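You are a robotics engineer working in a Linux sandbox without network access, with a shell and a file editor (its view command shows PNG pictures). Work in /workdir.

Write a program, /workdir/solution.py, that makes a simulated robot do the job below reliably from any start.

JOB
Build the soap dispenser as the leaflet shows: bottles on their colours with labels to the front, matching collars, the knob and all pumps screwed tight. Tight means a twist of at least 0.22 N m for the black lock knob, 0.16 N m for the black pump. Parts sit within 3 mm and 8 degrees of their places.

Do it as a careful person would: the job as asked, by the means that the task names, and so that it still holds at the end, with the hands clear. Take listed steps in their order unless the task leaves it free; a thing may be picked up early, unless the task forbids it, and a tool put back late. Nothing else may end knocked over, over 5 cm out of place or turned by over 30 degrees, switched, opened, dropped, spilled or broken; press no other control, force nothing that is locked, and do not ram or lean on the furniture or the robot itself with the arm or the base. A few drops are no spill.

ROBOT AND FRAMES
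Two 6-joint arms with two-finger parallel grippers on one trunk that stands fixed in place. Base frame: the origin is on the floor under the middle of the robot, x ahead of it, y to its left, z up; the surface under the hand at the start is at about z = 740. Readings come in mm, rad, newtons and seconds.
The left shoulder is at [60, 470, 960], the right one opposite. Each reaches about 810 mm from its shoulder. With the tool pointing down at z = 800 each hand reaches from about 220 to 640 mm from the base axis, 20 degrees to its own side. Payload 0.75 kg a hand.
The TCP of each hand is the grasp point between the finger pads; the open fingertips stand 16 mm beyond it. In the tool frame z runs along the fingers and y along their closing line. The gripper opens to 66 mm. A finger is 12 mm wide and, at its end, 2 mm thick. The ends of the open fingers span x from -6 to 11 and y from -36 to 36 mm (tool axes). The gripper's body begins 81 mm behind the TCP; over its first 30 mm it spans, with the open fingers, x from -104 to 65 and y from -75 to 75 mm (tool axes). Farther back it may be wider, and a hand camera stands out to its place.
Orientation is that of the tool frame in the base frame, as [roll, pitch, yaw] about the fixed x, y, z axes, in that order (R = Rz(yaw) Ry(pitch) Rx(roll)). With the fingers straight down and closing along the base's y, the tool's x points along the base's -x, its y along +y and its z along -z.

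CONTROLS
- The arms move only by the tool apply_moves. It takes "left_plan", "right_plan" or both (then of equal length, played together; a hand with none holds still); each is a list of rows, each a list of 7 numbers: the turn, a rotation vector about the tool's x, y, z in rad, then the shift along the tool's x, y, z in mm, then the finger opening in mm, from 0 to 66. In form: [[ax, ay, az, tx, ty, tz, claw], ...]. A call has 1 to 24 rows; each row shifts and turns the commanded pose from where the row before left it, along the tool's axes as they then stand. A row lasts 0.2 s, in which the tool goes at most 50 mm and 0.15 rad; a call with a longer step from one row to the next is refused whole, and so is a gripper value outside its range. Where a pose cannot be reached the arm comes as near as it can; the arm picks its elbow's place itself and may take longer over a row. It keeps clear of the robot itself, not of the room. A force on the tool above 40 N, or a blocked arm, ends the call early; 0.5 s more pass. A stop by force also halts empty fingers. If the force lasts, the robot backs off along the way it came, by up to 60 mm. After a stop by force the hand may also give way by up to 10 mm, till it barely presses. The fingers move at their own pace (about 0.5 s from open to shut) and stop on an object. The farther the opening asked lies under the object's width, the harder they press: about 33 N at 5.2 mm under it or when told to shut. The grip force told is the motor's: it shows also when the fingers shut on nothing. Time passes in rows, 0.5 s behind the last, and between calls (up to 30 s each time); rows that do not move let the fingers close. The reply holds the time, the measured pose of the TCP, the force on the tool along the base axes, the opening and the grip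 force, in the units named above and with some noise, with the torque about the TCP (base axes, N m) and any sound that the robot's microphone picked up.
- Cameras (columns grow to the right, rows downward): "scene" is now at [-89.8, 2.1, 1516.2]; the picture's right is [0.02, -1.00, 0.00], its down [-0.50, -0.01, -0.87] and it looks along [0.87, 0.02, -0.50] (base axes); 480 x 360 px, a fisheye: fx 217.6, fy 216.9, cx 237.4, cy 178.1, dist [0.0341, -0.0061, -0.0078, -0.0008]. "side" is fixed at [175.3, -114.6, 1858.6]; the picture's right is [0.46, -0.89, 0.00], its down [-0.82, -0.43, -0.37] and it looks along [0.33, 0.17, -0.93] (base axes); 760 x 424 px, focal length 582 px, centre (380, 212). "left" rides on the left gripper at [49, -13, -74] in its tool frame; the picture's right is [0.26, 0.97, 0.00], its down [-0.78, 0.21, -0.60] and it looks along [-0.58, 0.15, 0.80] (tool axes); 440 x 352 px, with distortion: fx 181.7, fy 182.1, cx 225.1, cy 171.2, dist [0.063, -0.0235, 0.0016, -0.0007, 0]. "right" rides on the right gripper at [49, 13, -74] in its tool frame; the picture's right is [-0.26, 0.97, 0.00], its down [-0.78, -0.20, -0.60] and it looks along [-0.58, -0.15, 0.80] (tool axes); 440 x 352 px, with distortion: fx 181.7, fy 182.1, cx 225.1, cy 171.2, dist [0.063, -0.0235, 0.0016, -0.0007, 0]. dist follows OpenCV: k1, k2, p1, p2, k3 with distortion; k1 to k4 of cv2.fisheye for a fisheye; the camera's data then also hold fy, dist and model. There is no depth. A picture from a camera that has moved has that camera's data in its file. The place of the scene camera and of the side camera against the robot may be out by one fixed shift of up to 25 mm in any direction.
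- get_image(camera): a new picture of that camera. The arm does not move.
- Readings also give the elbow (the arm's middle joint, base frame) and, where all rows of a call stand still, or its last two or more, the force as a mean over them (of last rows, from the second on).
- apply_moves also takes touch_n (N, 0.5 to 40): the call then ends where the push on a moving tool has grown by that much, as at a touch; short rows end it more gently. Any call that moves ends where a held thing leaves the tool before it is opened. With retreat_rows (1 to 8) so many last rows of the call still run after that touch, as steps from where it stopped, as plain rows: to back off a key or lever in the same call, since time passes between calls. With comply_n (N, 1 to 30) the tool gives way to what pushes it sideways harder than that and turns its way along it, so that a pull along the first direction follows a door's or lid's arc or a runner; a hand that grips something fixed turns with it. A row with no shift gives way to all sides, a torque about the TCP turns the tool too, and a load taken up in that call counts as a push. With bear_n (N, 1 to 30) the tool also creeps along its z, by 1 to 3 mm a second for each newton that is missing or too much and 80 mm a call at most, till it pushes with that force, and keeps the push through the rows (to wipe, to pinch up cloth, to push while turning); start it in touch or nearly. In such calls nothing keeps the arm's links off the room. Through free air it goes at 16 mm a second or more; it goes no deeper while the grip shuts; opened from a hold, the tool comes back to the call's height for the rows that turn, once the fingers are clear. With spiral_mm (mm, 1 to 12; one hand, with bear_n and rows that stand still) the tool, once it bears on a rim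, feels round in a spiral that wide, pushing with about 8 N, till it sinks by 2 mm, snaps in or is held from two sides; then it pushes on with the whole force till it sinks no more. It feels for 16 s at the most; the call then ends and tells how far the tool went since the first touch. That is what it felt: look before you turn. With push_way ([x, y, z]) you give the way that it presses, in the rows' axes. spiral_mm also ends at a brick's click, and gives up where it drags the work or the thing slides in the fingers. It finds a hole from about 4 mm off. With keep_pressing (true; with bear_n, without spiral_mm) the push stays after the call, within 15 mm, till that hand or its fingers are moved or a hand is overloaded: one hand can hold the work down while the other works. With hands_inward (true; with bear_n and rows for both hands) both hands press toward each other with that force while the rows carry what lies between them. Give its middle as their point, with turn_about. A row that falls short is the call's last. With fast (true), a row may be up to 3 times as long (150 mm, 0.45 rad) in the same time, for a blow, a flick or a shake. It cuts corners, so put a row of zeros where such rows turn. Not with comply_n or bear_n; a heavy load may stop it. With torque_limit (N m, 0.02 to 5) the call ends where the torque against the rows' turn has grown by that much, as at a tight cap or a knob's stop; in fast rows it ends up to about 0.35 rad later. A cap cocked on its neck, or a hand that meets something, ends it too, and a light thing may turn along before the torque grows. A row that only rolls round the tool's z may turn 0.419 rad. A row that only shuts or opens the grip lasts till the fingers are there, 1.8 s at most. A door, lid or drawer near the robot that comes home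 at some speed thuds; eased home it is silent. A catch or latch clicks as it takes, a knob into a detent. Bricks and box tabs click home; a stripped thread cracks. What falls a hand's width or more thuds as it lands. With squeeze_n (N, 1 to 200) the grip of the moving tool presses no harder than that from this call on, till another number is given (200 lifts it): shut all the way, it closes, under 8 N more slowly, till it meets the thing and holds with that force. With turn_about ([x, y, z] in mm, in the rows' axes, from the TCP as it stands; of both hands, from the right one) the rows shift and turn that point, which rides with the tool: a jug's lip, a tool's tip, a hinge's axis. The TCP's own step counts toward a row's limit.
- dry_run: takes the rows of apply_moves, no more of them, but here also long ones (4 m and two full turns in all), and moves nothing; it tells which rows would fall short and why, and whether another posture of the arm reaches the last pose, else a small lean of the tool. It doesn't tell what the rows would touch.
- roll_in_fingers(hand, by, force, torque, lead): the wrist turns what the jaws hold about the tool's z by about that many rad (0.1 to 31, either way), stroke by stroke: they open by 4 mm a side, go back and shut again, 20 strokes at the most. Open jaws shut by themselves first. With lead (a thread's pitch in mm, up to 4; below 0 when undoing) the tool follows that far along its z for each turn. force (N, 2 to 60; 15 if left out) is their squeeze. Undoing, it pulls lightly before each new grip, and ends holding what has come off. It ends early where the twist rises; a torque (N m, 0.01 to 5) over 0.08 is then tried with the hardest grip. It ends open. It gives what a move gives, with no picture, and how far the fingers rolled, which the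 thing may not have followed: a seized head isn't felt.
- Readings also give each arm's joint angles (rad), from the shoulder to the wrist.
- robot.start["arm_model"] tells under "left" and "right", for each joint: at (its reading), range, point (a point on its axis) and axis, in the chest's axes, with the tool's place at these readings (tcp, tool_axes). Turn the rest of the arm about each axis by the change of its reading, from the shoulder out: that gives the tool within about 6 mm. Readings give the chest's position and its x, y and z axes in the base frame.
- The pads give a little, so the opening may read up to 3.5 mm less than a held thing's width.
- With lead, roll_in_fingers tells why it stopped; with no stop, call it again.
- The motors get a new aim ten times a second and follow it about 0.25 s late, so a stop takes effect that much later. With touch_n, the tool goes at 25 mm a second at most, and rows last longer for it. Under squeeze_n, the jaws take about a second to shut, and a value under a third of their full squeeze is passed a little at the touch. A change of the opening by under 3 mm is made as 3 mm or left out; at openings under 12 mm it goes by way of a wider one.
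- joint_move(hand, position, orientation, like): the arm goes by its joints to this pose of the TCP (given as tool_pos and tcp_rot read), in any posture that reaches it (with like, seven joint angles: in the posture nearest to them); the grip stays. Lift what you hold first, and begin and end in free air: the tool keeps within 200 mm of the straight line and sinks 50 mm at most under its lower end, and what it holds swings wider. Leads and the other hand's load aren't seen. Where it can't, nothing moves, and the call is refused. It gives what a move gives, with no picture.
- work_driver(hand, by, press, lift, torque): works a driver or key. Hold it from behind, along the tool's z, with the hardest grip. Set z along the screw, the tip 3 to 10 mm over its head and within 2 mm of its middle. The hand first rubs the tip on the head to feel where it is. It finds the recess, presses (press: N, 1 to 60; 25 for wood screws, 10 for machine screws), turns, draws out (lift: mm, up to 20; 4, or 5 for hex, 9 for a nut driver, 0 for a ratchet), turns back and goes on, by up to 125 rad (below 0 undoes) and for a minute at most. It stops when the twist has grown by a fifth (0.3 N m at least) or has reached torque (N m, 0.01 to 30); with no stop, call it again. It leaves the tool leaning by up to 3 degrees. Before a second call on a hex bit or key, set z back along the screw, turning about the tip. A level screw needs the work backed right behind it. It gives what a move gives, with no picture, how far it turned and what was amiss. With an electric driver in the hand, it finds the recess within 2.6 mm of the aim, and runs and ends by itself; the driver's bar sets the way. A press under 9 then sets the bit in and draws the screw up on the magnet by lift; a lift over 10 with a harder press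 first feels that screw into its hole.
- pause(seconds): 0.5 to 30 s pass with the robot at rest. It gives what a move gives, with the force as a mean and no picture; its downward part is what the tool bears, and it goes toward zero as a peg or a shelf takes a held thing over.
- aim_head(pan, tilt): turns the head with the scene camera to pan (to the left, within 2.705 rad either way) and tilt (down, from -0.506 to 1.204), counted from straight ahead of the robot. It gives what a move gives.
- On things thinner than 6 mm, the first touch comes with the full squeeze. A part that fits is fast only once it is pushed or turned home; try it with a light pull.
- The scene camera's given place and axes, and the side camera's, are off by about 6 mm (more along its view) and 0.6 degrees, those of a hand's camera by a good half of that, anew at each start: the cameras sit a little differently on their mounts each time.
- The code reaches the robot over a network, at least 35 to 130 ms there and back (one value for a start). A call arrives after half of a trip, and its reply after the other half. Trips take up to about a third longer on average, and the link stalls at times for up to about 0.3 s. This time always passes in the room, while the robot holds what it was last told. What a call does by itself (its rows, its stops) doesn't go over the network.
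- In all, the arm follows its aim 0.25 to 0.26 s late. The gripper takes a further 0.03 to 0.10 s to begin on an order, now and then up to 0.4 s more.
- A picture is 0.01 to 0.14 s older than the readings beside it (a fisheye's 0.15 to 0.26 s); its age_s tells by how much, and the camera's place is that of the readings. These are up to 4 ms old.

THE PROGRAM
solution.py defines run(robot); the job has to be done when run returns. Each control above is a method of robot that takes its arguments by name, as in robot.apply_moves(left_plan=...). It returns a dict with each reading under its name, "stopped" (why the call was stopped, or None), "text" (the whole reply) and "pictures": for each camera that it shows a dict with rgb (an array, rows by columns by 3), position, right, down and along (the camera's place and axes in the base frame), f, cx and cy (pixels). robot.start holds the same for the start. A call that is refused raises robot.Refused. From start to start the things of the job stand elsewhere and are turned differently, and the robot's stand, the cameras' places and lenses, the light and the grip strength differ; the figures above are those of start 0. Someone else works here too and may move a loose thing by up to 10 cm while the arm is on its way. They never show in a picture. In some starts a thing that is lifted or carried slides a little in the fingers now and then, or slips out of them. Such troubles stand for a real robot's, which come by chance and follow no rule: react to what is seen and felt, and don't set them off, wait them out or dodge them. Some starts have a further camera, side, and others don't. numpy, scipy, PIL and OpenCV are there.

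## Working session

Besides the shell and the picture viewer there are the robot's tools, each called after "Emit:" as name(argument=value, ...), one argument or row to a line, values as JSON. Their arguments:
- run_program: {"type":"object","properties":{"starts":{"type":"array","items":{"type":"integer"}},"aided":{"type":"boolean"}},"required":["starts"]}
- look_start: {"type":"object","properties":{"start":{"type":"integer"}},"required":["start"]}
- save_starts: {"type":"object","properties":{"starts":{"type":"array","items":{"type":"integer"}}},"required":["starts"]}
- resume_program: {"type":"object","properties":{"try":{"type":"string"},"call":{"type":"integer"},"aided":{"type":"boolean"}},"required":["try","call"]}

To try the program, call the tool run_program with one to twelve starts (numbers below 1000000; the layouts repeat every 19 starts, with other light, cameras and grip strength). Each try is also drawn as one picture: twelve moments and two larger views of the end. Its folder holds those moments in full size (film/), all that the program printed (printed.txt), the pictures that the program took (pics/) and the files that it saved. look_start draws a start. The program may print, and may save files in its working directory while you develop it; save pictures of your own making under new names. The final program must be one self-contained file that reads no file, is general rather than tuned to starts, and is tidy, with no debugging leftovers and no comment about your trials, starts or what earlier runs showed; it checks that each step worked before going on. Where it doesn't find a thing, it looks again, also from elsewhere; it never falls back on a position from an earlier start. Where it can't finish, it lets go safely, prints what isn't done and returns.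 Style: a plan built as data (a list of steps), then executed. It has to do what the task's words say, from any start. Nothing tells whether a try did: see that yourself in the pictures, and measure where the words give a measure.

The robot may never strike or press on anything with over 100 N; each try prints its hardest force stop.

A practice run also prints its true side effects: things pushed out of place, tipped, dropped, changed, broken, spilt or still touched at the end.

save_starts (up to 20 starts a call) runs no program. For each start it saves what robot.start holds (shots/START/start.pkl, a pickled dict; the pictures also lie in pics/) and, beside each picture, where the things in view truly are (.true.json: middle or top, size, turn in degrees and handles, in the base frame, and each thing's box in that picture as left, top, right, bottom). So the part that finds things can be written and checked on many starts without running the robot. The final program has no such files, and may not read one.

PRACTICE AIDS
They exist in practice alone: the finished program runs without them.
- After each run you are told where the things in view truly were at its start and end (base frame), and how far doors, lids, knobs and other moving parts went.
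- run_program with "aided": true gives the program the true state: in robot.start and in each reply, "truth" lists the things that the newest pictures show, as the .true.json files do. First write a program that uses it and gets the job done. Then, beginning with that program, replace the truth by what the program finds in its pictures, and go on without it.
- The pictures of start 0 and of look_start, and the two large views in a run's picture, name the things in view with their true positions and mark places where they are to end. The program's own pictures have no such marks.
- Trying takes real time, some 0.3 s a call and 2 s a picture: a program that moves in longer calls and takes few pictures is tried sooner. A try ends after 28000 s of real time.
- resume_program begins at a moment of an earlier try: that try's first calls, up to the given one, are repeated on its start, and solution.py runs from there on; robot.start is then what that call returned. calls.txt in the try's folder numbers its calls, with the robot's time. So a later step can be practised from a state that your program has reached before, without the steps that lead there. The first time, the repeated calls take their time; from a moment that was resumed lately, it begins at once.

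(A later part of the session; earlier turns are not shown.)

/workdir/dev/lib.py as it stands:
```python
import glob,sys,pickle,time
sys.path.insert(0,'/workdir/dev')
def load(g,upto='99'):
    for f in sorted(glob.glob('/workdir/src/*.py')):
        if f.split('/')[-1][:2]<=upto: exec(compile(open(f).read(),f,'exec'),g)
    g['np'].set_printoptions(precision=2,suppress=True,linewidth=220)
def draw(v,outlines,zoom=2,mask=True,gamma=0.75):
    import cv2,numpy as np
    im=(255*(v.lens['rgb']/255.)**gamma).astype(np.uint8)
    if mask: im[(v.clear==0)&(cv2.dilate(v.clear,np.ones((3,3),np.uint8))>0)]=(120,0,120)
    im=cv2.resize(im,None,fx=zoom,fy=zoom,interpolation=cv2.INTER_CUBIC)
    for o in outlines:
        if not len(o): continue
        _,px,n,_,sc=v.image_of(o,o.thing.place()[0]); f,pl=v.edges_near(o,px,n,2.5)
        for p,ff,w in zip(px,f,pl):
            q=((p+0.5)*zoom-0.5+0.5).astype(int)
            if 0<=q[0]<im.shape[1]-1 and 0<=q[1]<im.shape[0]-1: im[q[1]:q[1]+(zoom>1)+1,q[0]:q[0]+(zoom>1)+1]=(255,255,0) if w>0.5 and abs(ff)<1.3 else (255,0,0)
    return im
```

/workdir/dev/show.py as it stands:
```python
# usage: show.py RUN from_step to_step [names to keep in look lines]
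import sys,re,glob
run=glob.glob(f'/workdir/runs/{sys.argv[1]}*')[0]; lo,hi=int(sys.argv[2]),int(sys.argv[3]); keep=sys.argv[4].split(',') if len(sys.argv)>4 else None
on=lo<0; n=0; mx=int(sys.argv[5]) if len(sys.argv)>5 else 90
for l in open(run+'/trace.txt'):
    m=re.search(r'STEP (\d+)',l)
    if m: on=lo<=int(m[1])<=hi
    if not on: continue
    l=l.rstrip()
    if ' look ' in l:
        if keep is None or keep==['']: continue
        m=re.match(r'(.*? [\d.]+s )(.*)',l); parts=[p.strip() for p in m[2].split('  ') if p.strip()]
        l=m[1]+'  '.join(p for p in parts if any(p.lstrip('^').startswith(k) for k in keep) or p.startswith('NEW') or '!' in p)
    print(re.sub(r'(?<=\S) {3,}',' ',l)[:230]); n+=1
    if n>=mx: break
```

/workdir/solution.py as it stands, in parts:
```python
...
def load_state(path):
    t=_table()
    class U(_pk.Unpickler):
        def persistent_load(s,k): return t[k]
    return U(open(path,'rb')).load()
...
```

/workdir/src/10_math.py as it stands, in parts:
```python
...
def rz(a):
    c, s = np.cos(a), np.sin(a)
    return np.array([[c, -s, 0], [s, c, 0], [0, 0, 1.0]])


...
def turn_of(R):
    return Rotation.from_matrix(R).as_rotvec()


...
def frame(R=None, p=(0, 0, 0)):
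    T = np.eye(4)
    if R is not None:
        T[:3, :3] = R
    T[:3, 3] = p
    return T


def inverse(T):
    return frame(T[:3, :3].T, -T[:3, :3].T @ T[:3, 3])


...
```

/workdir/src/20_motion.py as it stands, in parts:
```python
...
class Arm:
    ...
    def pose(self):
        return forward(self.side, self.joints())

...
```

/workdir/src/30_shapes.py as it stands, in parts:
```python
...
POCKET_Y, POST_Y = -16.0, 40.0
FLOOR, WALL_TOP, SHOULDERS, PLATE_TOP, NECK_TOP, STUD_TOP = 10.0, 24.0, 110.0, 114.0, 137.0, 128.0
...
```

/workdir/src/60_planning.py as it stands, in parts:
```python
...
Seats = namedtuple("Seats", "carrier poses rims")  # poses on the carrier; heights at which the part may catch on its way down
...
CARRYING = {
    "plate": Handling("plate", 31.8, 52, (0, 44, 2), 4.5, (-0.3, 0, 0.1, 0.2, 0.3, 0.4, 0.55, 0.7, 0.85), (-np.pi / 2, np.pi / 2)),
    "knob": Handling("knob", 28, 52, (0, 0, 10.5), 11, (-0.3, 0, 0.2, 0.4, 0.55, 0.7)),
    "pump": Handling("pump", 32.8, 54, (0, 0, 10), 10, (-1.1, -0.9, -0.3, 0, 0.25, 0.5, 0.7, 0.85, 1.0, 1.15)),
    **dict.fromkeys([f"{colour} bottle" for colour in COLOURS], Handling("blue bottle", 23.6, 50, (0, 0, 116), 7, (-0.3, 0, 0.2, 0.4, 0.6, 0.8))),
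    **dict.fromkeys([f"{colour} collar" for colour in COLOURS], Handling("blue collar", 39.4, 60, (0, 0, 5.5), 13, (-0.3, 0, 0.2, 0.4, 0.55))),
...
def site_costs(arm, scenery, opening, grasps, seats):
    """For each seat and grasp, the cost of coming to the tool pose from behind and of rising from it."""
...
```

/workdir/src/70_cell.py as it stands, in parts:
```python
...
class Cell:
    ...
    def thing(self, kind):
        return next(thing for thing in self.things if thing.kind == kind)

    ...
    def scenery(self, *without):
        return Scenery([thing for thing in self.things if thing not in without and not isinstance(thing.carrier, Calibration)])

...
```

Emit:
run_program(
  starts=[10,5,7,4],
  aided=true,
)

```text
start 10: the program ran to its end; ended at 754 s after 400 calls; force stops 0; side effects: none; picture: runs/028_start10/film.png
truly, at the start (base frame, mm): dispenser stand middle [435.0, -26.0, 804.0], turned -87.0 degrees; orange shampoo bottle middle [573.0, 369.0, 803.0], turned -55.0 degrees; green conditioner bottle middle [568.0, 155.0, 803.0], turned -125.0 degrees; blue shower gel bottle middle [572.0, 272.0, 803.0], turned -5.0 degrees; lock plate middle [280.0, -58.0, 756.0], turned -85.0 degrees; orange collar middle [472.0, 208.0, 744.0], turned -72.0 degrees; green collar middle [352.0, 355.0, 744.0], turned -80.0 degrees; blue collar middle [388.0, 187.0, 744.0], turned -18.0 degrees; black lock knob middle [282.0, -233.0, 749.0], turned -121.0 degrees; black pump middle [431.0, -313.0, 823.0], turned -110.0 degrees; black pump middle [417.0, -386.0, 823.0], turned -94.0 degrees; black pump middle [405.0, -458.0, 823.0], turned -86.0 degrees; oak plate rest middle [259.0, -60.0, 747.0], turned -85.0 degrees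; leaflet middle [653.0, -139.0, 873.0], turned -81.0 degrees; oak pump rack middle [426.0, -387.0, 794.0], turned -100.0 degrees
truly, at the end (base frame, mm): dispenser stand middle [431.0, -35.0, 804.0], turned -88.0 degrees; orange shampoo bottle middle [410.0, 49.0, 813.0], turned -88.0 degrees; green conditioner bottle middle [413.0, -36.0, 813.0], turned -88.0 degrees; blue shower gel bottle middle [417.0, -121.0, 813.0], turned -88.0 degrees; lock plate middle [436.0, -36.0, 852.0], turned -88.0 degrees; orange collar middle [472.0, 208.0, 744.0], turned -72.0 degrees; green collar middle [352.0, 355.0, 744.0], turned -80.0 degrees; blue collar middle [417.0, -121.0, 859.0], turned -140.0 degrees; black lock knob middle [470.0, -33.0, 863.0], turned -45.0 degrees; black pump middle [431.0, -313.0, 823.0], turned -110.0 degrees; black pump middle [417.0, -386.0, 823.0], turned -94.0 degrees; black pump middle [405.0, -458.0, 823.0], turned -86.0 degrees; oak pump rack middle [426.0, -387.0, 794.0], turned -100.0 degrees
While trying to put the blue collar on its bottle: the fingers missed the blue collar.
While trying to put the green collar on its bottle: no hand can bring the green collar to its place.
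While trying to put the green collar on its bottle: no hand can bring the green collar to its place.
While trying to put the green collar on its bottle: no hand can bring the green collar to its place.
While trying to put the green collar on its bottle: no hand can bring the green collar to its place.
While trying to put the green collar on its bottle: no hand can bring the green collar to its place.
While trying to put the green collar on its bottle: no hand can bring the green collar to its place.
While trying to put the green collar on its bottle: no hand can bring the green collar to its place.
While trying to put the green collar on its bottle: no hand can bring the green collar to its place.
While trying to put the green collar on its bottle: no hand can bring the green collar to its place.
While trying to put the green collar on its bottle: no hand can bring the green collar to its place.
Giving up: it was not possible to put the green collar on its bottle. Not done: put the green collar on its bottle; put the orange collar on its bottle; set a pump into the orange bottle; screw the pump of the orange bottle tight; set a pump into the green bottle; screw the pump of the green bottle tight; set a pump into the blue bottle; screw the pump of the blue bottle tight

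start 5: the program ran to its end; ended at 698 s after 364 calls; force stops 0; side effects: none; picture: runs/028_start5/film.png
truly, at the start (base frame, mm): dispenser stand middle [443.0, -40.0, 804.0], turned -99.0 degrees; orange shampoo bottle middle [435.0, 316.0, 803.0], turned -90.0 degrees; green conditioner bottle middle [496.0, 149.0, 803.0], turned -96.0 degrees; blue shower gel bottle middle [541.0, 297.0, 803.0], turned -161.0 degrees; lock plate middle [279.0, -54.0, 756.0], turned -80.0 degrees; orange collar middle [280.0, 238.0, 744.0], turned -89.0 degrees; green collar middle [340.0, 311.0, 744.0], turned -59.0 degrees; blue collar middle [340.0, 137.0, 744.0], turned -96.0 degrees; black lock knob middle [297.0, -276.0, 749.0], turned 171.0 degrees; black pump middle [553.0, -316.0, 823.0], turned -109.0 degrees; black pump middle [540.0, -390.0, 823.0], turned -93.0 degrees; black pump middle [523.0, -535.0, 754.0], turned 40.0 degrees; oak plate rest middle [258.0, -58.0, 747.0], turned -80.0 degrees; oak pump rack middle [549.0, -390.0, 794.0], turned -99.0 degrees; leaflet middle [692.0, -12.0, 873.0], turned -97.0 degrees
truly, at the end (base frame, mm): dispenser stand middle [432.0, -55.0, 804.0], turned -104.0 degrees; orange shampoo bottle middle [437.0, 32.0, 813.0], turned -104.0 degrees; green conditioner bottle middle [415.0, -50.0, 813.0], turned -104.0 degrees; blue shower gel bottle middle [395.0, -133.0, 813.0], turned -104.0 degrees; lock plate middle [437.0, -55.0, 852.0], turned -105.0 degrees; orange collar middle [280.0, 238.0, 744.0], turned -89.0 degrees; green collar middle [340.0, 311.0, 744.0], turned -59.0 degrees; blue collar middle [404.0, -141.0, 873.0], turned -61.0 degrees; black lock knob middle [470.0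, -65.0, 863.0], turned -149.0 degrees; black pump middle [553.0, -316.0, 823.0], turned -109.0 degrees; black pump middle [540.0, -390.0, 823.0], turned -93.0 degrees; black pump middle [523.0, -535.0, 754.0], turned 40.0 degrees
While trying to put the blue collar on its bottle: the blue collar does not go all the way down.
While trying to put the green collar on its bottle: no hand can bring the green collar to its place.
While trying to put the green collar on its bottle: no hand can bring the green collar to its place.
While trying to put the green collar on its bottle: no hand can bring the green collar to its place.
While trying to put the green collar on its bottle: no hand can bring the green collar to its place.
While trying to put the green collar on its bottle: no hand can bring the green collar to its place.
While trying to put the green collar on its bottle: no hand can bring the green collar to its place.
While trying to put the green collar on its bottle: no hand can bring the green collar to its place.
While trying to put the green collar on its bottle: no hand can bring the green collar to its place.
While trying to put the green collar on its bottle: no hand can bring the green collar to its place.
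While trying to put the green collar on its bottle: no hand can bring the green collar to its place.
Giving up: it was not possible to put the green collar on its bottle. Not done: put the green collar on its bottle; put the orange collar on its bottle; set a pump into the orange bottle; screw the pump of the orange bottle tight; set a pump into the green bottle; screw the pump of the green bottle tight; set a pump into the blue bottle; screw the pump of the blue bottle tight

start 7: the program ran to its end; ended at 1397 s after 843 calls; force stops 0; side effects: none; picture: runs/028_start7/film.png
truly, at the start (base frame, mm): dispenser stand middle [481.0, -57.0, 804.0], turned -95.0 degrees; orange shampoo bottle middle [475.0, 355.0, 803.0], turned -65.0 degrees; green conditioner bottle middle [441.0, 162.0, 803.0], turned 106.0 degrees; blue shower gel bottle middle [636.0, 163.0, 803.0], turned -47.0 degrees; lock plate middle [325.0, -2.0, 756.0], turned -100.0 degrees; orange collar middle [428.0, 268.0, 744.0], turned -105.0 degrees; green collar middle [289.0, 332.0, 744.0], turned -82.0 degrees; blue collar middle [348.0, 220.0, 744.0], turned -93.0 degrees; black lock knob middle [318.0, -236.0, 749.0], turned 170.0 degrees; black pump middle [487.0, -306.0, 823.0], turned -128.0 degrees; black pump middle [452.0, -371.0, 823.0], turned -112.0 degrees; black pump middle [417.0, -436.0, 823.0], turned -104.0 degrees; oak plate rest middle [304.0, 1.0, 747.0], turned -100.0 degrees; oak pump rack middle [460.0, -375.0, 794.0], turned -118.0 degrees
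truly, at the end (base frame, mm): dispenser stand middle [475.0, -50.0, 804.0], turned -89.0 degrees; orange shampoo bottle middle [457.0, 34.0, 814.0], turned -89.0 degrees; green conditioner bottle middle [458.0, -50.0, 814.0], turned -90.0 degrees; blue shower gel bottle middle [460.0, -135.0, 814.0], turned -91.0 degrees; lock plate middle [480.0, -51.0, 852.0], turned -88.0 degrees; orange collar middle [456.0, 34.0, 859.0], turned -40.0 degrees; green collar middle [458.0, -51.0, 859.0], turned 154.0 degrees; blue collar middle [460.0, -136.0, 859.0], turned -133.0 degrees; black lock knob middle [514.0, -49.0, 863.0], turned 83.0 degrees; black pump middle [453.0, -57.0, 838.0], turned -35.0 degrees; black pump middle [460.0, 42.0, 838.0], turned 157.0 degrees; black pump middle [467.0, -130.0, 838.0], turned 129.0 degrees; oak pump rack middle [462.0, -374.0, 794.0], turned -119.0 degrees
While trying to lay the lock plate over the necks: the plate is not where it should be.
The dispenser is built.

start 4: the program ran to its end; ended at 288 s after 183 calls; force stops 0; side effects: dp plate is still touched; picture: runs/028_start4/film.png
truly, at the start (base frame, mm): dispenser stand middle [407.0, -18.0, 804.0], turned -85.0 degrees; orange shampoo bottle middle [326.0, 457.0, 803.0], turned -117.0 degrees; green conditioner bottle middle [448.0, 218.0, 803.0], turned -73.0 degrees; blue shower gel bottle middle [528.0, 333.0, 803.0], turned 129.0 degrees; lock plate middle [212.0, -8.0, 756.0], turned -87.0 degrees; orange collar middle [233.0, 296.0, 744.0], turned -79.0 degrees; green collar middle [377.0, 307.0, 744.0], turned -64.0 degrees; blue collar middle [274.0, 221.0, 744.0], turned -116.0 degrees; black lock knob middle [300.0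, -201.0, 749.0], turned -97.0 degrees; black pump middle [411.0, -274.0, 823.0], turned -100.0 degrees; black pump middle [411.0, -348.0, 823.0], turned -84.0 degrees; black pump middle [411.0, -421.0, 823.0], turned -76.0 degrees; oak plate rest middle [190.0, -9.0, 747.0], turned -87.0 degrees; leaflet middle [619.0, -77.0, 873.0], turned -87.0 degrees; oak pump rack middle [420.0, -347.0, 794.0], turned -90.0 degrees
truly, at the end (base frame, mm): dispenser stand middle [407.0, -18.0, 804.0], turned -85.0 degrees; orange shampoo bottle middle [382.0, 66.0, 813.0], turned -85.0 degrees; green conditioner bottle middle [391.0, -19.0, 813.0], turned -85.0 degrees; blue shower gel bottle middle [399.0, -104.0, 813.0], turned -84.0 degrees; lock plate middle [214.0, -44.0, 936.0], turned -86.0 degrees; orange collar middle [233.0, 296.0, 744.0], turned -79.0 degrees; green collar middle [377.0, 307.0, 744.0], turned -64.0 degrees; blue collar middle [274.0, 221.0, 744.0], turned -116.0 degrees; black lock knob middle [300.0, -201.0, 749.0], turned -97.0 degrees; black pump middle [411.0, -274.0, 823.0], turned -100.0 degrees; black pump middle [411.0, -348.0, 823.0], turned -84.0 degrees; black pump middle [411.0, -421.0, 823.0], turned -76.0 degrees; oak plate rest middle [190.0, -8.0, 747.0], turned -88.0 degrees; oak pump rack middle [420.0, -347.0, 794.0], turned -90.0 degrees; leaflet middle [619.0, -77.0, 873.0], turned -87.0 degrees
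While trying to lay the lock plate over the necks: no hand can bring the plate to its place.
While trying to lay the lock plate over the necks: no hand can bring the plate to its place.
While trying to lay the lock plate over the necks: no hand can bring the plate to its place.
While trying to lay the lock plate over the necks: no hand can bring the plate to its place.
While trying to lay the lock plate over the necks: no hand can bring the plate to its place.
While trying to lay the lock plate over the necks: no hand can bring the plate to its place.
While trying to lay the lock plate over the necks: no hand can bring the plate to its place.
While trying to lay the lock plate over the necks: no hand can bring the plate to its place.
While trying to lay the lock plate over the necks: no hand can bring the plate to its place.
Giving up: it was not possible to lay the lock plate over the necks. Not done: lay the lock plate over the necks; set the lock knob on the post; screw the lock knob tight; put the blue collar on its bottle; put the green collar on its bottle; put the orange collar on its bottle; set a pump into the orange bottle; screw the pump of the orange bottle tight; set a pump into the green bottle; screw the pump of the green bottle tight; set a pump into the blue bottle; screw the pump of the blue bottle tight
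The hands could not be cleared: there is no clear way for the arm.
```

```bash
cd /workdir; for s in 10 5 7 4; do echo == $s; grep -a -E "STEP|lower|TROUBLE| put \[|>>|strokes|turned|SPOUT| plan " runs/028_start$s/trace.txt | uniq -f2 | sed -E 's/ +/ /g' | cut -c1-110 | awk '{printf "%s%s", (/STEP/?"\n":" ¦ "), $0}' | sed -E 's/¦ #[0-9]+ t[0-9]+/¦/g; s/STEP ([0-9]+)[^¦]*/STEP \1 /g' ; echo; done | cut -c1-1300
```

```text
== 10

#34 t134 STEP 0 ¦ plan blue bottle left cost 1.7 lean 0.60  ¦ plan blue bottle left cost 0.4 lean 0.60  ¦ lower [1] True (-2.5,2.1,-15.7) F(-4,5,2) w 23.0 ¦ put [15] off (1.2,0.4,-0.7) turn (-0.3,0.7,0.5)
#60 t170 STEP 1 ¦ plan green bottle left cost 0.4 lean 0.40  ¦ plan green bottle left cost 0.0 lean 0.41  ¦ lower [1] True (-0.6,0.8,-7.8) F(-3,4,1) w 22.6 ¦ put [14] off (1.1,-0.1,0.2) turn (-0.4,0.5,0.3)
#85 t197 STEP 2 ¦ plan orange bottle left cost 0.0 lean 0.00  ¦ plan orange bottle left cost 0.0 lean 0.02  ¦ lower [1] True (-2.8,0.7,-8.3) F(-5,4,0) w 23.0 ¦ put [15] off (0.3,-0.5,-0.3) turn (0.4,0.4,0.5)
#112 t230 STEP 3 ¦ plan plate right cost 1.2 lean 0.40  ¦ plan plate right cost 0.1 lean 0.40  ¦ lower [1] True (-0.5,-0.8,-11.7) F(-4,-4,-0) w 31.5 ¦ lower [0] True (-0.3,-0.3,-2.7) F(-4,-4,-0) w 31.5 ¦ put [12] off (0.0,0.6,1.0) turn (-0.1,-0.3,0.4)
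#137 t264 STEP 4 ¦ plan knob right cost 0.4 lean 0.40  ¦ plan knob right cost 0.0 lean 0.36  ¦ lower [1] True (0.6,-0.8,-6.5) F(-2,-3,9) w 26.4 ¦ put [11] off (-0.7,-0.1,-0.8) turn (-0.1,-0.0,0.0)
#156 t288 STEP 5 ¦ strokes right lean 0.45 span 2.3 ¦ >> tighten>on stopped in row 9 (right hand): the torque grew by the amount asked; the commanded pose ¦ turned [np.float64(37.77)]
#336 t575 STEP 6 ¦ plan blue collar left cost 2.9 lean 0.55  ¦ TROUBLE the fingers missed the blue collar ¦ plan blue collar left cost 2.5 lean 0.55  ¦ plan blue collar left cost 2.2 lean 0.55  ¦ lower [2] True (2.1,-1.7,-7.3) F(0,-0,0) w 38.7 ¦ put [10] off (-0.3,-0.2,0.7) turn (0.1,-0.0,0.0)
#368 t632 STEP 7 ¦ TROUBLE no hand can bring the green collar to its place
== 5
 ¦ SPOUT turned 155.0
#24 t96 STEP 0 ¦ plan blue bottle left cost 1.2 lean 0.80  ¦ plan blue bottle left cost 0.4 lean 0.81  ¦ lower [2] True (1.2,0.5,-4.9) F(-0,-0,1) w 22.6 ¦ put [15] off (0.0,-0.0,-0.2) turn (-0.3,0.2,-0.2)
#51 t139 STEP 1 ¦ plan green bottle left cost 0.4 lean 0.40  ¦ plan green bottle left cost 0.0 lean 0.40  ¦ lower [1] True (-1.2,1.4,-9.6) F(-0,1,2) w 22.2 ¦ put [12] off (-0.4,-0.2,0.4) turn (-0.4,0.3,0.4)
#73 t162 STEP 2 ¦ plan orange bottle left cost 0.2 lean 0.20  ¦ plan orange bottle left cost 0.0 lean 0.20  ¦ lower [1] True (-2.2,2.3,-11.4) F(0,1,1) w 22.6 ¦ put [16] off (-0.3,-0.8,-0.2) turn (-0.3,0.3,0.7)
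#99 t190 STEP 3 ¦ plan plate right cost 1.3 lean 0.30  ¦ plan plate right cost 0.1 lean 0.31  ¦ lower [1] True (-0.1,-0.8,-10.9) F(-3,-3,-1) w 31.2 ¦ lower [1] True (-1.0,-1.2,-11.2) F(-7,-9,-0) w 31.2 ¦ put [21] off (0.4,0.0,0.7) turn (0.1,-0.5,-0.9)
#131 t234 STEP 4 ¦ plan knob right cost 0.4 lean 0.40  ¦ plan knob right cost 0.0 lean 0.39  ¦ lower [1] True (0.8,-1.2,-6.7) F(-6,-5,4) w 26.1 ¦ put [11] off (-0.8,-0.8,-0.7) turn (0.1,-0.1,-0.0)
#153 t260 STEP 5 ¦ strokes right lean 0.3 span 2.6 ¦ >> tighten>on stopped in row 17 (right hand): the torque grew by the amount asked; the commanded pos ¦ turned [np.float64(38.23)]
#293 t524 STEP 6 ¦ plan blue collar right cost 1.9 lean 0.55  ¦ plan blue collar right cost 0.0 lean 0.56  ¦ lower [1] True (1.3,-1.4,-7.5) F(0,1,9) w 37.8 ¦ TROUBLE the blue collar does not go all the way down ¦ plan blue collar right cost 0.0 lean 0.55  ¦ lower [1] True (3.3,-5.4,-5.4) F(-2,-5,13) w 37.8 ¦ put [17] off (1.9,-2.2,-0.4) turn (0.4,0.0,0.0)
#333 t580 STEP 7 ¦ TROUBLE no hand can bring the green collar to its place
== 7
 ¦ SPOUT turned 5.0
#28 t103 STEP 0 ¦ plan blue bottle left cost 3.4 lean 0.80  ¦ plan blue bottle left cost 1.5 lean 0.80  ¦ lower [1] True (-0.2,-0.1,-7.3) F(-2,3,2) w 22.3 ¦ put [13] off (0.2,-0.0,0.5) turn (-0.1,0.2,0.2)
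#54 t144 STEP 1 ¦ plan green bottle left cost 3.8 lean 0.00 via [480. 180.] ¦ plan green bottle left cost 3.8 lean 0.01 via [440. 180.] ¦ put [8] off (0.4,-2.1,-0.0) turn (-0.0,-0.0,-0.1) ¦ plan green bottle left cost 0.6 lean 0.60  ¦ plan green bottle left cost 0.0 lean 0.59  ¦ lower [1] True (-0.7,-1.0,-4.8) F(1,-3,3) w 23.0 ¦ put [16] off (0.5,0.4,0.2) turn (-0.3,0.4,0.7)
#96 t204 STEP 2 ¦ plan orange bottle left cost 0.4 lean 0.20  ¦ plan orange bottle left cost 0.3 lean 0.19  ¦ lower [1] True (-2.8,0.7,-8.9) F(2,-3,3) w 22.3 ¦ put [16] off (0.4,0.3,0.2) turn (-0.3,0.6,0.1)
#121 t233 STEP 3 ¦ plan plate right cost 1.2 lean 0.40  ¦ plan plate right cost 0.1 lean 0.40  ¦ lower [1] True (-1.3,-2.0,-6.6) F(-3,-2,0) w 31.7 ¦ lower [1] True (-0.7,-0.9,-4.4) F(-2,-4,1) w 31.7 ¦ TROUBLE the plate is not where it should be
#161 t294 STEP 4 ¦ plan knob right cost 0.4 lean 0.40  ¦ plan knob right cost 0.0 lean 0.38  ¦ lower [2] True (3.9,1.1,-7.1) F(0,-1,10) w 26.6 ¦ put [15] off (0.4,1.2,-0.6) turn (-0.1,0.0,-0.1)
#187 t333 STEP 5 ¦ strokes right lean 0.6 span 2.5 ¦ >> tighten>on stopped in row 8 (right hand): the held thing left the tool; the commanded pose is now ¦ >> tighten>on stopped in row 7 (right hand): the torque grew by the amount asked; the commanded pose ¦ turned [np.float64(42.11)]
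#417 t701 STEP 6 ¦ plan blue collar left cost 4.9 lean 0.20 via [320. 0.] ¦ plan blue collar left cost 5.5 lean 0.22 via [320. 0.] ¦ put [9] off (-0.9,-4.2,0.0) turn (0.0,-0.0,-0.3) ¦ plan blue collar right cost 0.9 lean 0.00  ¦ plan blue collar right cost 0.0 lean -0.02  ¦ lower [1] True (1.5,-0.5,-7.0) F(-4,-5,16) w 38.2 ¦ put [19] off (0.2,-1.0,1.1) turn (0.5,0.1,-0.0)
#468 t802 STEP 7 ¦ plan green collar left cost 2.0 lean 0.55  ¦ plan green collar left cost 0.3 lean 0.55  ¦ lower [2] False (5.2,-1.0,-0.3) F(-2,1,7) w 38.5 ¦ lower [1] True (-1.0,0.4,-9.3) F(-3,4,1) w 38.5 ¦ put [24] off (-0.0,-0.7,1.3) turn (0.6,0.1,0.0)
#504 t860 STEP 8 ¦ plan orange collar left cost 0.4 lean 0.20  ¦ plan orange collar left cost 1.0 lean 0.21  ¦ lower [2] True (-0.4,-1.4,-13.0) F(8,-8,2) w 38.9 ¦ put [14] off (-0.2,-0.5,1.5) turn (-0.2,-0.0,0.0)
#526 t896 STEP 9 ¦ plan pump right cost 1.3 lean 0.50  ¦ plan pump right cost 0.1 lean 0.50  ¦ lower [1] True (0.5,0.3,-6.0) F(1,0,3) w 31.3 ¦ lower [1] True (-1.1,0.2,-9.9) F(-3,-2,2) w 31.3 ¦ lower [1] True (0.1,-2.2,-8.6) F(-5,-6,4) w 31.3 ¦ put [21] off (-0.4,0.5,-0.9) turn (0.1,-0.1,-1.0)
#558 t946 STEP 10 ¦ strokes left lean 0.45 span 2.6 ¦ SPOUT turned 15.0 ¦ >> tighten>on stopped in row 3 (left hand): the torque grew by the amount asked; the commanded pose ¦ turned [np.float64(13.37), np.float64(42.11)]
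#672 t1123 STEP 11 ¦ plan pump right cost 1.0 lean 0.25  ¦ plan pump right cost 0.1 lean 0.24  ¦ lower [1] True (-1.9,-3.8,-15.0) F(-7,-6,-2) w 31.3 ¦ lower [1] True (-0.5,-1.6,-7.1) F(-4,-6,0) w 31.3 ¦ lower [1] True (-0.6,-1.5,-7.1) F(-6,-7,-1) w 31.3 ¦ put [20] off (0.4,-0.3,-0.8) turn (0.2,-0.6,0.3)
#703 t1176 STEP 12 ¦ strokes right lean 0.15 span 2.9 ¦ turned [np.float64(13.37), np.float64(12.91), np.float64(42.11)]
#778 t1297 STEP 13 ¦ plan pump right cost 0.2 lean 0.00  ¦ plan pump right cost 0.0 lean -0.01  ¦ lower [1] True (-0.7,-1.2,-11.2) F(-8,-6,-3) w 31.3 ¦ lower [1] True (-1.3,-3.3,-11.9) F(-7,-6,-0) w 31.3 ¦ lower [1] True (0.1,-0.1,-10.0) F(-5,-3,2) w 31.3 ¦ put [22] off (0.7,0.6,-1.6) turn (0.3,0.8,0.7)
#811 t1338 STEP 14 ¦ strokes right lean 0.0 span 5.7 ¦ >> tighten>on stopped in row 6 (right hand): the torque grew by the amount asked; the commanded pos ¦ SPOUT turned 5.0 ¦ turned [np.float64(13.37), np.float64(13.02), np.float64(12.91), np.float64(42.11)]
== 4

#21 t91 STEP 0 ¦ plan blue bottle left cost 3.8 lean 0.00 via [280. 120.] ¦ plan blue bottle left cost 3.8 lean 0.02 via [560. 300.] ¦ put [7] off (-1.5,3.4,0.0) turn (0.0,-0.0,0.1) ¦ plan blue bottle left cost 0.6 lean 0.60  ¦ plan blue bottle left cost 0.1 lean 0.61  ¦ lower [2] True (-1.9,3.1,-11.9) F(-3,4,0) w 22.6 ¦ put [14] off (-0.2,-0.1,0.8) turn (-0.4,0.1,0.7)
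#63 t150 STEP 1 ¦ plan green bottle left cost 0.2 lean 0.20  ¦ plan green bottle left cost 0.0 lean 0.21  ¦ lower [1] True (-0.4,-0.5,-7.0) F(-2,3,0) w 23.0 ¦ put [16] off (0.2,0.2,0.4) turn (-1.0,1.0,0.5)
#90 t178 STEP 2 ¦ plan orange bottle left cost 0.1 lean 0.00  ¦ plan orange bottle left cost 0.0 lean -0.02  ¦ lower [1] True (-2.1,1.6,-11.7) F(-2,2,1) w 23.0 ¦ put [14] off (0.1,-1.0,-0.1) turn (-0.5,0.8,-0.5)
#115 t210 STEP 3 ¦ plan plate left cost 12.1 lean 0.20 via [209. -6.] ¦ plan plate left cost 11.9 lean 0.25 via [209. -6.] ¦ put [8] off (0.5,4.5,-0.0) turn (-0.0,-0.0,0.5) ¦ plan plate right cost 5.2 lean 0.10  ¦ TROUBLE no hand can bring the plate to its place ¦ plan plate right cost 4.4 lean -0.24 
```

```bash
cd /workdir && python3 dev/show.py 028_start5 6 6 blco,blbo 60 | cut -c1-150;  python3 dev/show.py 028_start10 6 6 blco,blbo 40 | cut -c1-150; cd dev; python3 - <<'EOF'
from replay import *
for run in ('028_start10','028_start5'):
    cell,n,k=load_state(f'/workdir/runs/{run}/snaps/step7.pk'); th=cell.thing('green collar'); stand=cell.thing('stand'); H=CARRYING[th.kind]
    seats=Seats(stand,np.array([frame(rz(y),(0,POCKET_Y,PLATE_TOP)) for y in np.arange(12)*np.pi/6]),(23,))
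    print(th.pose()[:3,3],th.astray,th.carrier)
    for arm in cell.arms.values():
        sc=cell.scenery(th)
        print(arm.side,site_costs(arm,sc,H.opening,H.grasps,Seats(None,th.pose()[None],())).min(),site_costs(arm,sc,H.opening,H.grasps,seats).min(),site_costs(arm,False,H.opening,H.grasps,seats).min())
    for t in cell.things:
        if t.carrier is stand: e=inverse(stand.pose())@t.pose(); print(t.kind,e[:3,3],np.degrees(turn_of(e[:3,:3])))
EOF
```

```text
#293 t524 STEP 6 put the blue collar on its bottle
#293 t524  plan blue collar right cost 1.9 lean 0.55
#295 t528 look r take 1.1s blco 0.59/79 (7,-2,1|-0)
#297 t532 look r take 0.6s blco 0.52/78 (7,-2,1|-0)
#299 t534 settle [2] True off 0.6 3mrad z 0.5 q3 0.98
#300 t535 grip [1] 0 -> 38.6 F(-0,-0,1) grip 32.9
#302 t537 look r take 0.8s ^blco 0.18/67 (7,-4,-1|-0)
#302 t537  plan blue collar right cost 0.0 lean 0.56
#304 t542 look r put 0.9s ^blco 0.22/67 (5,-2,-1|0 t1:2)  blbo 0.94/77 (8,-1,0|2 t3:0)
#307 t545 settle [3] True off 0.3 5mrad z 7.5 q3 1.70
#308 t545 look r put>aim 0.5s blbo 0.90/64 (6,-1,1|3)  ^blco 0.50/67 (7,-2,-1|0)
#309 t546 settle [1] True off 0.4 4mrad z 8.1 q3 1.70
#310 t548 lower [1] True (1.3,-1.4,-7.5) F(0,1,9) w 37.8
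#312 t551  TROUBLE the blue collar does not go all the way down
#314 t553 look r recover>recover 0.4s blbo 0.86/68 (6,-1,1|2)  ^blco 0.18/63 (7,-3,-5|-0 t2:42)
#316 t554 look r recover>recover 0.4s blbo 0.86/71 (6,-1,1|2)  ^blco 0.19/60 (8,-3,-3|-0 t3:42)
#316 t554  plan blue collar right cost 0.0 lean 0.55
#319 t561 look r put 1.1s blbo 0.72/76 (6,-1,1|2)  ^blco 0.22/59 (5,-1,-3|0 t1:44)
#320 t563 settle [1] True off 0.7 8mrad z 9.3 q3 1.64
#321 t563 look r put>aim 1.2s blbo 0.63/68 (6,-2,-0|2)  ^blco 0.23/57 (5,-0,-3|-0 t1:44)
#324 t567 settle [3] True off 0.7 3mrad z 9.2 q3 1.64
#325 t568 lower [1] True (3.3,-5.4,-5.4) F(-2,-5,13) w 37.8
#329 t575 grip [1] 60 -> 59.7 F(2,1,0) grip 0.1
#331 t577 look r put>confirm 0.9s blbo 0.64/130 (6,-2,1|2)  blco! 0.23/42 (1,4,-15|-0 t0:55)
#333 t580 look r put>confirm 0.9s NEW blco orbo 0.63/41 (7,-3,0|1)  blbo 0.68/98 (6,-2,1|2)  blco 0.50/42 (3,4,-15|-0 t0:55)
#333 t580 put [17] off (1.9,-2.2,-0.4) turn (0.4,0.0,0.0)
#336 t575 STEP 6 put the blue collar on its bottle
#336 t575  plan blue collar left cost 2.9 lean 0.55
#339 t585 look l take 0.9s blco 0.60/79 (2,4,1|0)
#341 t588 look l take 0.7s blco! 0.00/80 (58,-27,1|0)
#342 t589 settle [1] True off 0.5 7mrad z -1.0 q3 1.64
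#343 t591 grip [1] 0 -> 0.0 F(2,1,9) grip 17.5
#343 t591  TROUBLE the fingers missed the blue collar
#345 t593 grip [1] 24.0 -> 23.7 F(0,1,2) grip 0.0
#348 t598 look l seek 0.7s NEW blco orbo 0.89/49 (4,4,0|2)  blco 0.80/49 (3,4,1|-0)
#348 t598  plan blue collar left cost 2.5 lean 0.55
#350 t603 look l take 0.6s blco 0.59/78 (3,4,1|-0)
#352 t606 look l take 0.7s blco 0.54/80 (3,4,1|0)
#355 t609 settle [3] True off 0.7 16mrad z -0.3 q3 1.97
#356 t610 grip [1] 0 -> 38.7 F(2,-1,-1) grip 23.0
#358 t612 look l take 0.6s ^blco 0.46/65 (2,5,-1|-0)
#358 t612  plan blue collar left cost 2.2 lean 0.55
#360 t618 look l put 0.7s blbo 0.68/80 (5,5,0|1)  ^blco 0.41/66 (6,4,-0|0)
#362 t626 lower [2] True (2.1,-1.7,-7.3) F(0,-0,0) w 38.7
#366 t630 grip [1] 60 -> 59.7 F(-7,9,-1) grip 0.0
#368 t632 look l put>confirm 0.8s blbo 0.59/98 (5,5,0|1)  blco 0.68/31 (5,5,-0|-0)
#368 t632 put [10] off (-0.3,-0.2,0.7) turn (0.1,-0.0,0.0)
[ 800.22 -585.19  740.03] False None
left inf 0.0 0.0
right inf 0.0 0.0
orange bottle [-84.35 -16.92  10.  ] [-0.    0.08  0.85]
green bottle [  0.56 -15.88  10.32] [0.33 0.16 0.62]
blue bottle [ 85.14 -15.4   10.16] [0.1  0.2  0.58]
plate [  0.83 -16.68 109.89] [ 0.48 -1.09 -0.07]
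blue collar [ 85. -16. 114.] [  0.   0. -30.]
knob [ -0.31  39.51 114.44] [ -0.14   0.12 166.17]
[ 790.59 -603.8   740.04] False None
left inf 0.009029943248105162 0.0
right inf 0.0 0.0
orange bottle [-85.01 -15.35   9.94] [ 0.46 -0.26  0.02]
green bottle [  0.19 -17.12  10.25] [0.77 0.11 1.53]
blue bottle [ 83.5  -19.01  10.24] [0.45 0.9  1.29]
plate [ -0.89 -17.83 110.24] [-0.44  0.01 -1.54]
blue collar [ 85. -16. 114.] [  0.  -0. 150.]
knob [  2.42  37.02 114.14] [  0.98  -0.03 168.82]
```

```bash
cd /workdir; ls; ls dev runs | head -100; wc src/*.py
```

```text
dev
pics
runs
shots
solution.py
src
start0
dev:
allfake.sh
ba.py
c1.py
c2.py
c3.py
calls.py
cam.py
col.py
e1.py
e2.py
e3.py
e4.py
e5.py
exp_knob.py
explib.py
fake.py
fing.py
fitkin.py
geo.py
geo4.py
harness.py
joints.py
kin.py
layouts.py
lib.py
m1.py
m2.py
m3.py
m4.py
m5.py
m6.py
m7.py
m8.py
m9.py
mech.py
mk.sh
replay.py
show.py
snap.py
t1.py
t2.py
t3.py
t4.py
t5.py
tr.py
view.py
worlds.pkl
worlds.py
worlds_raw.pkl

runs:
002_start10
003_start4
004_start4
005_start4
006_start4
007_start4
009_start4
010_start4
011_start4
012_start4
013_start4
014_start4
015_start4
016_start4
017_start4
018_start0
018_start1
018_start12
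018_start17
018_start3
018_start6
019_start4
020_start4
021_start4
022_start4
023_start4
024_start0
024_start1
024_start11
024_start12
024_start15
024_start17
024_start18
024_start2
024_start4
024_start5
024_start8
024_start9
025_start0
025_start4
025_start8
025_start9
026_start0
026_start10
026_start2
026_start5
027_start0
027_start10
  165   704  4706 src/10_math.py
  205  1085  9359 src/20_motion.py
  184  1349 10639 src/30_shapes.py
  107   490  4665 src/40_belief.py
  295  2145 17212 src/50_vision.py
  165  1085  8884 src/55_search.py
  203  1750 12455 src/60_planning.py
  144   822  7288 src/70_cell.py
  277  1598 13211 src/80_steps.py
   82   377  3479 src/90_run.py
 1827 11405 91898 total
```

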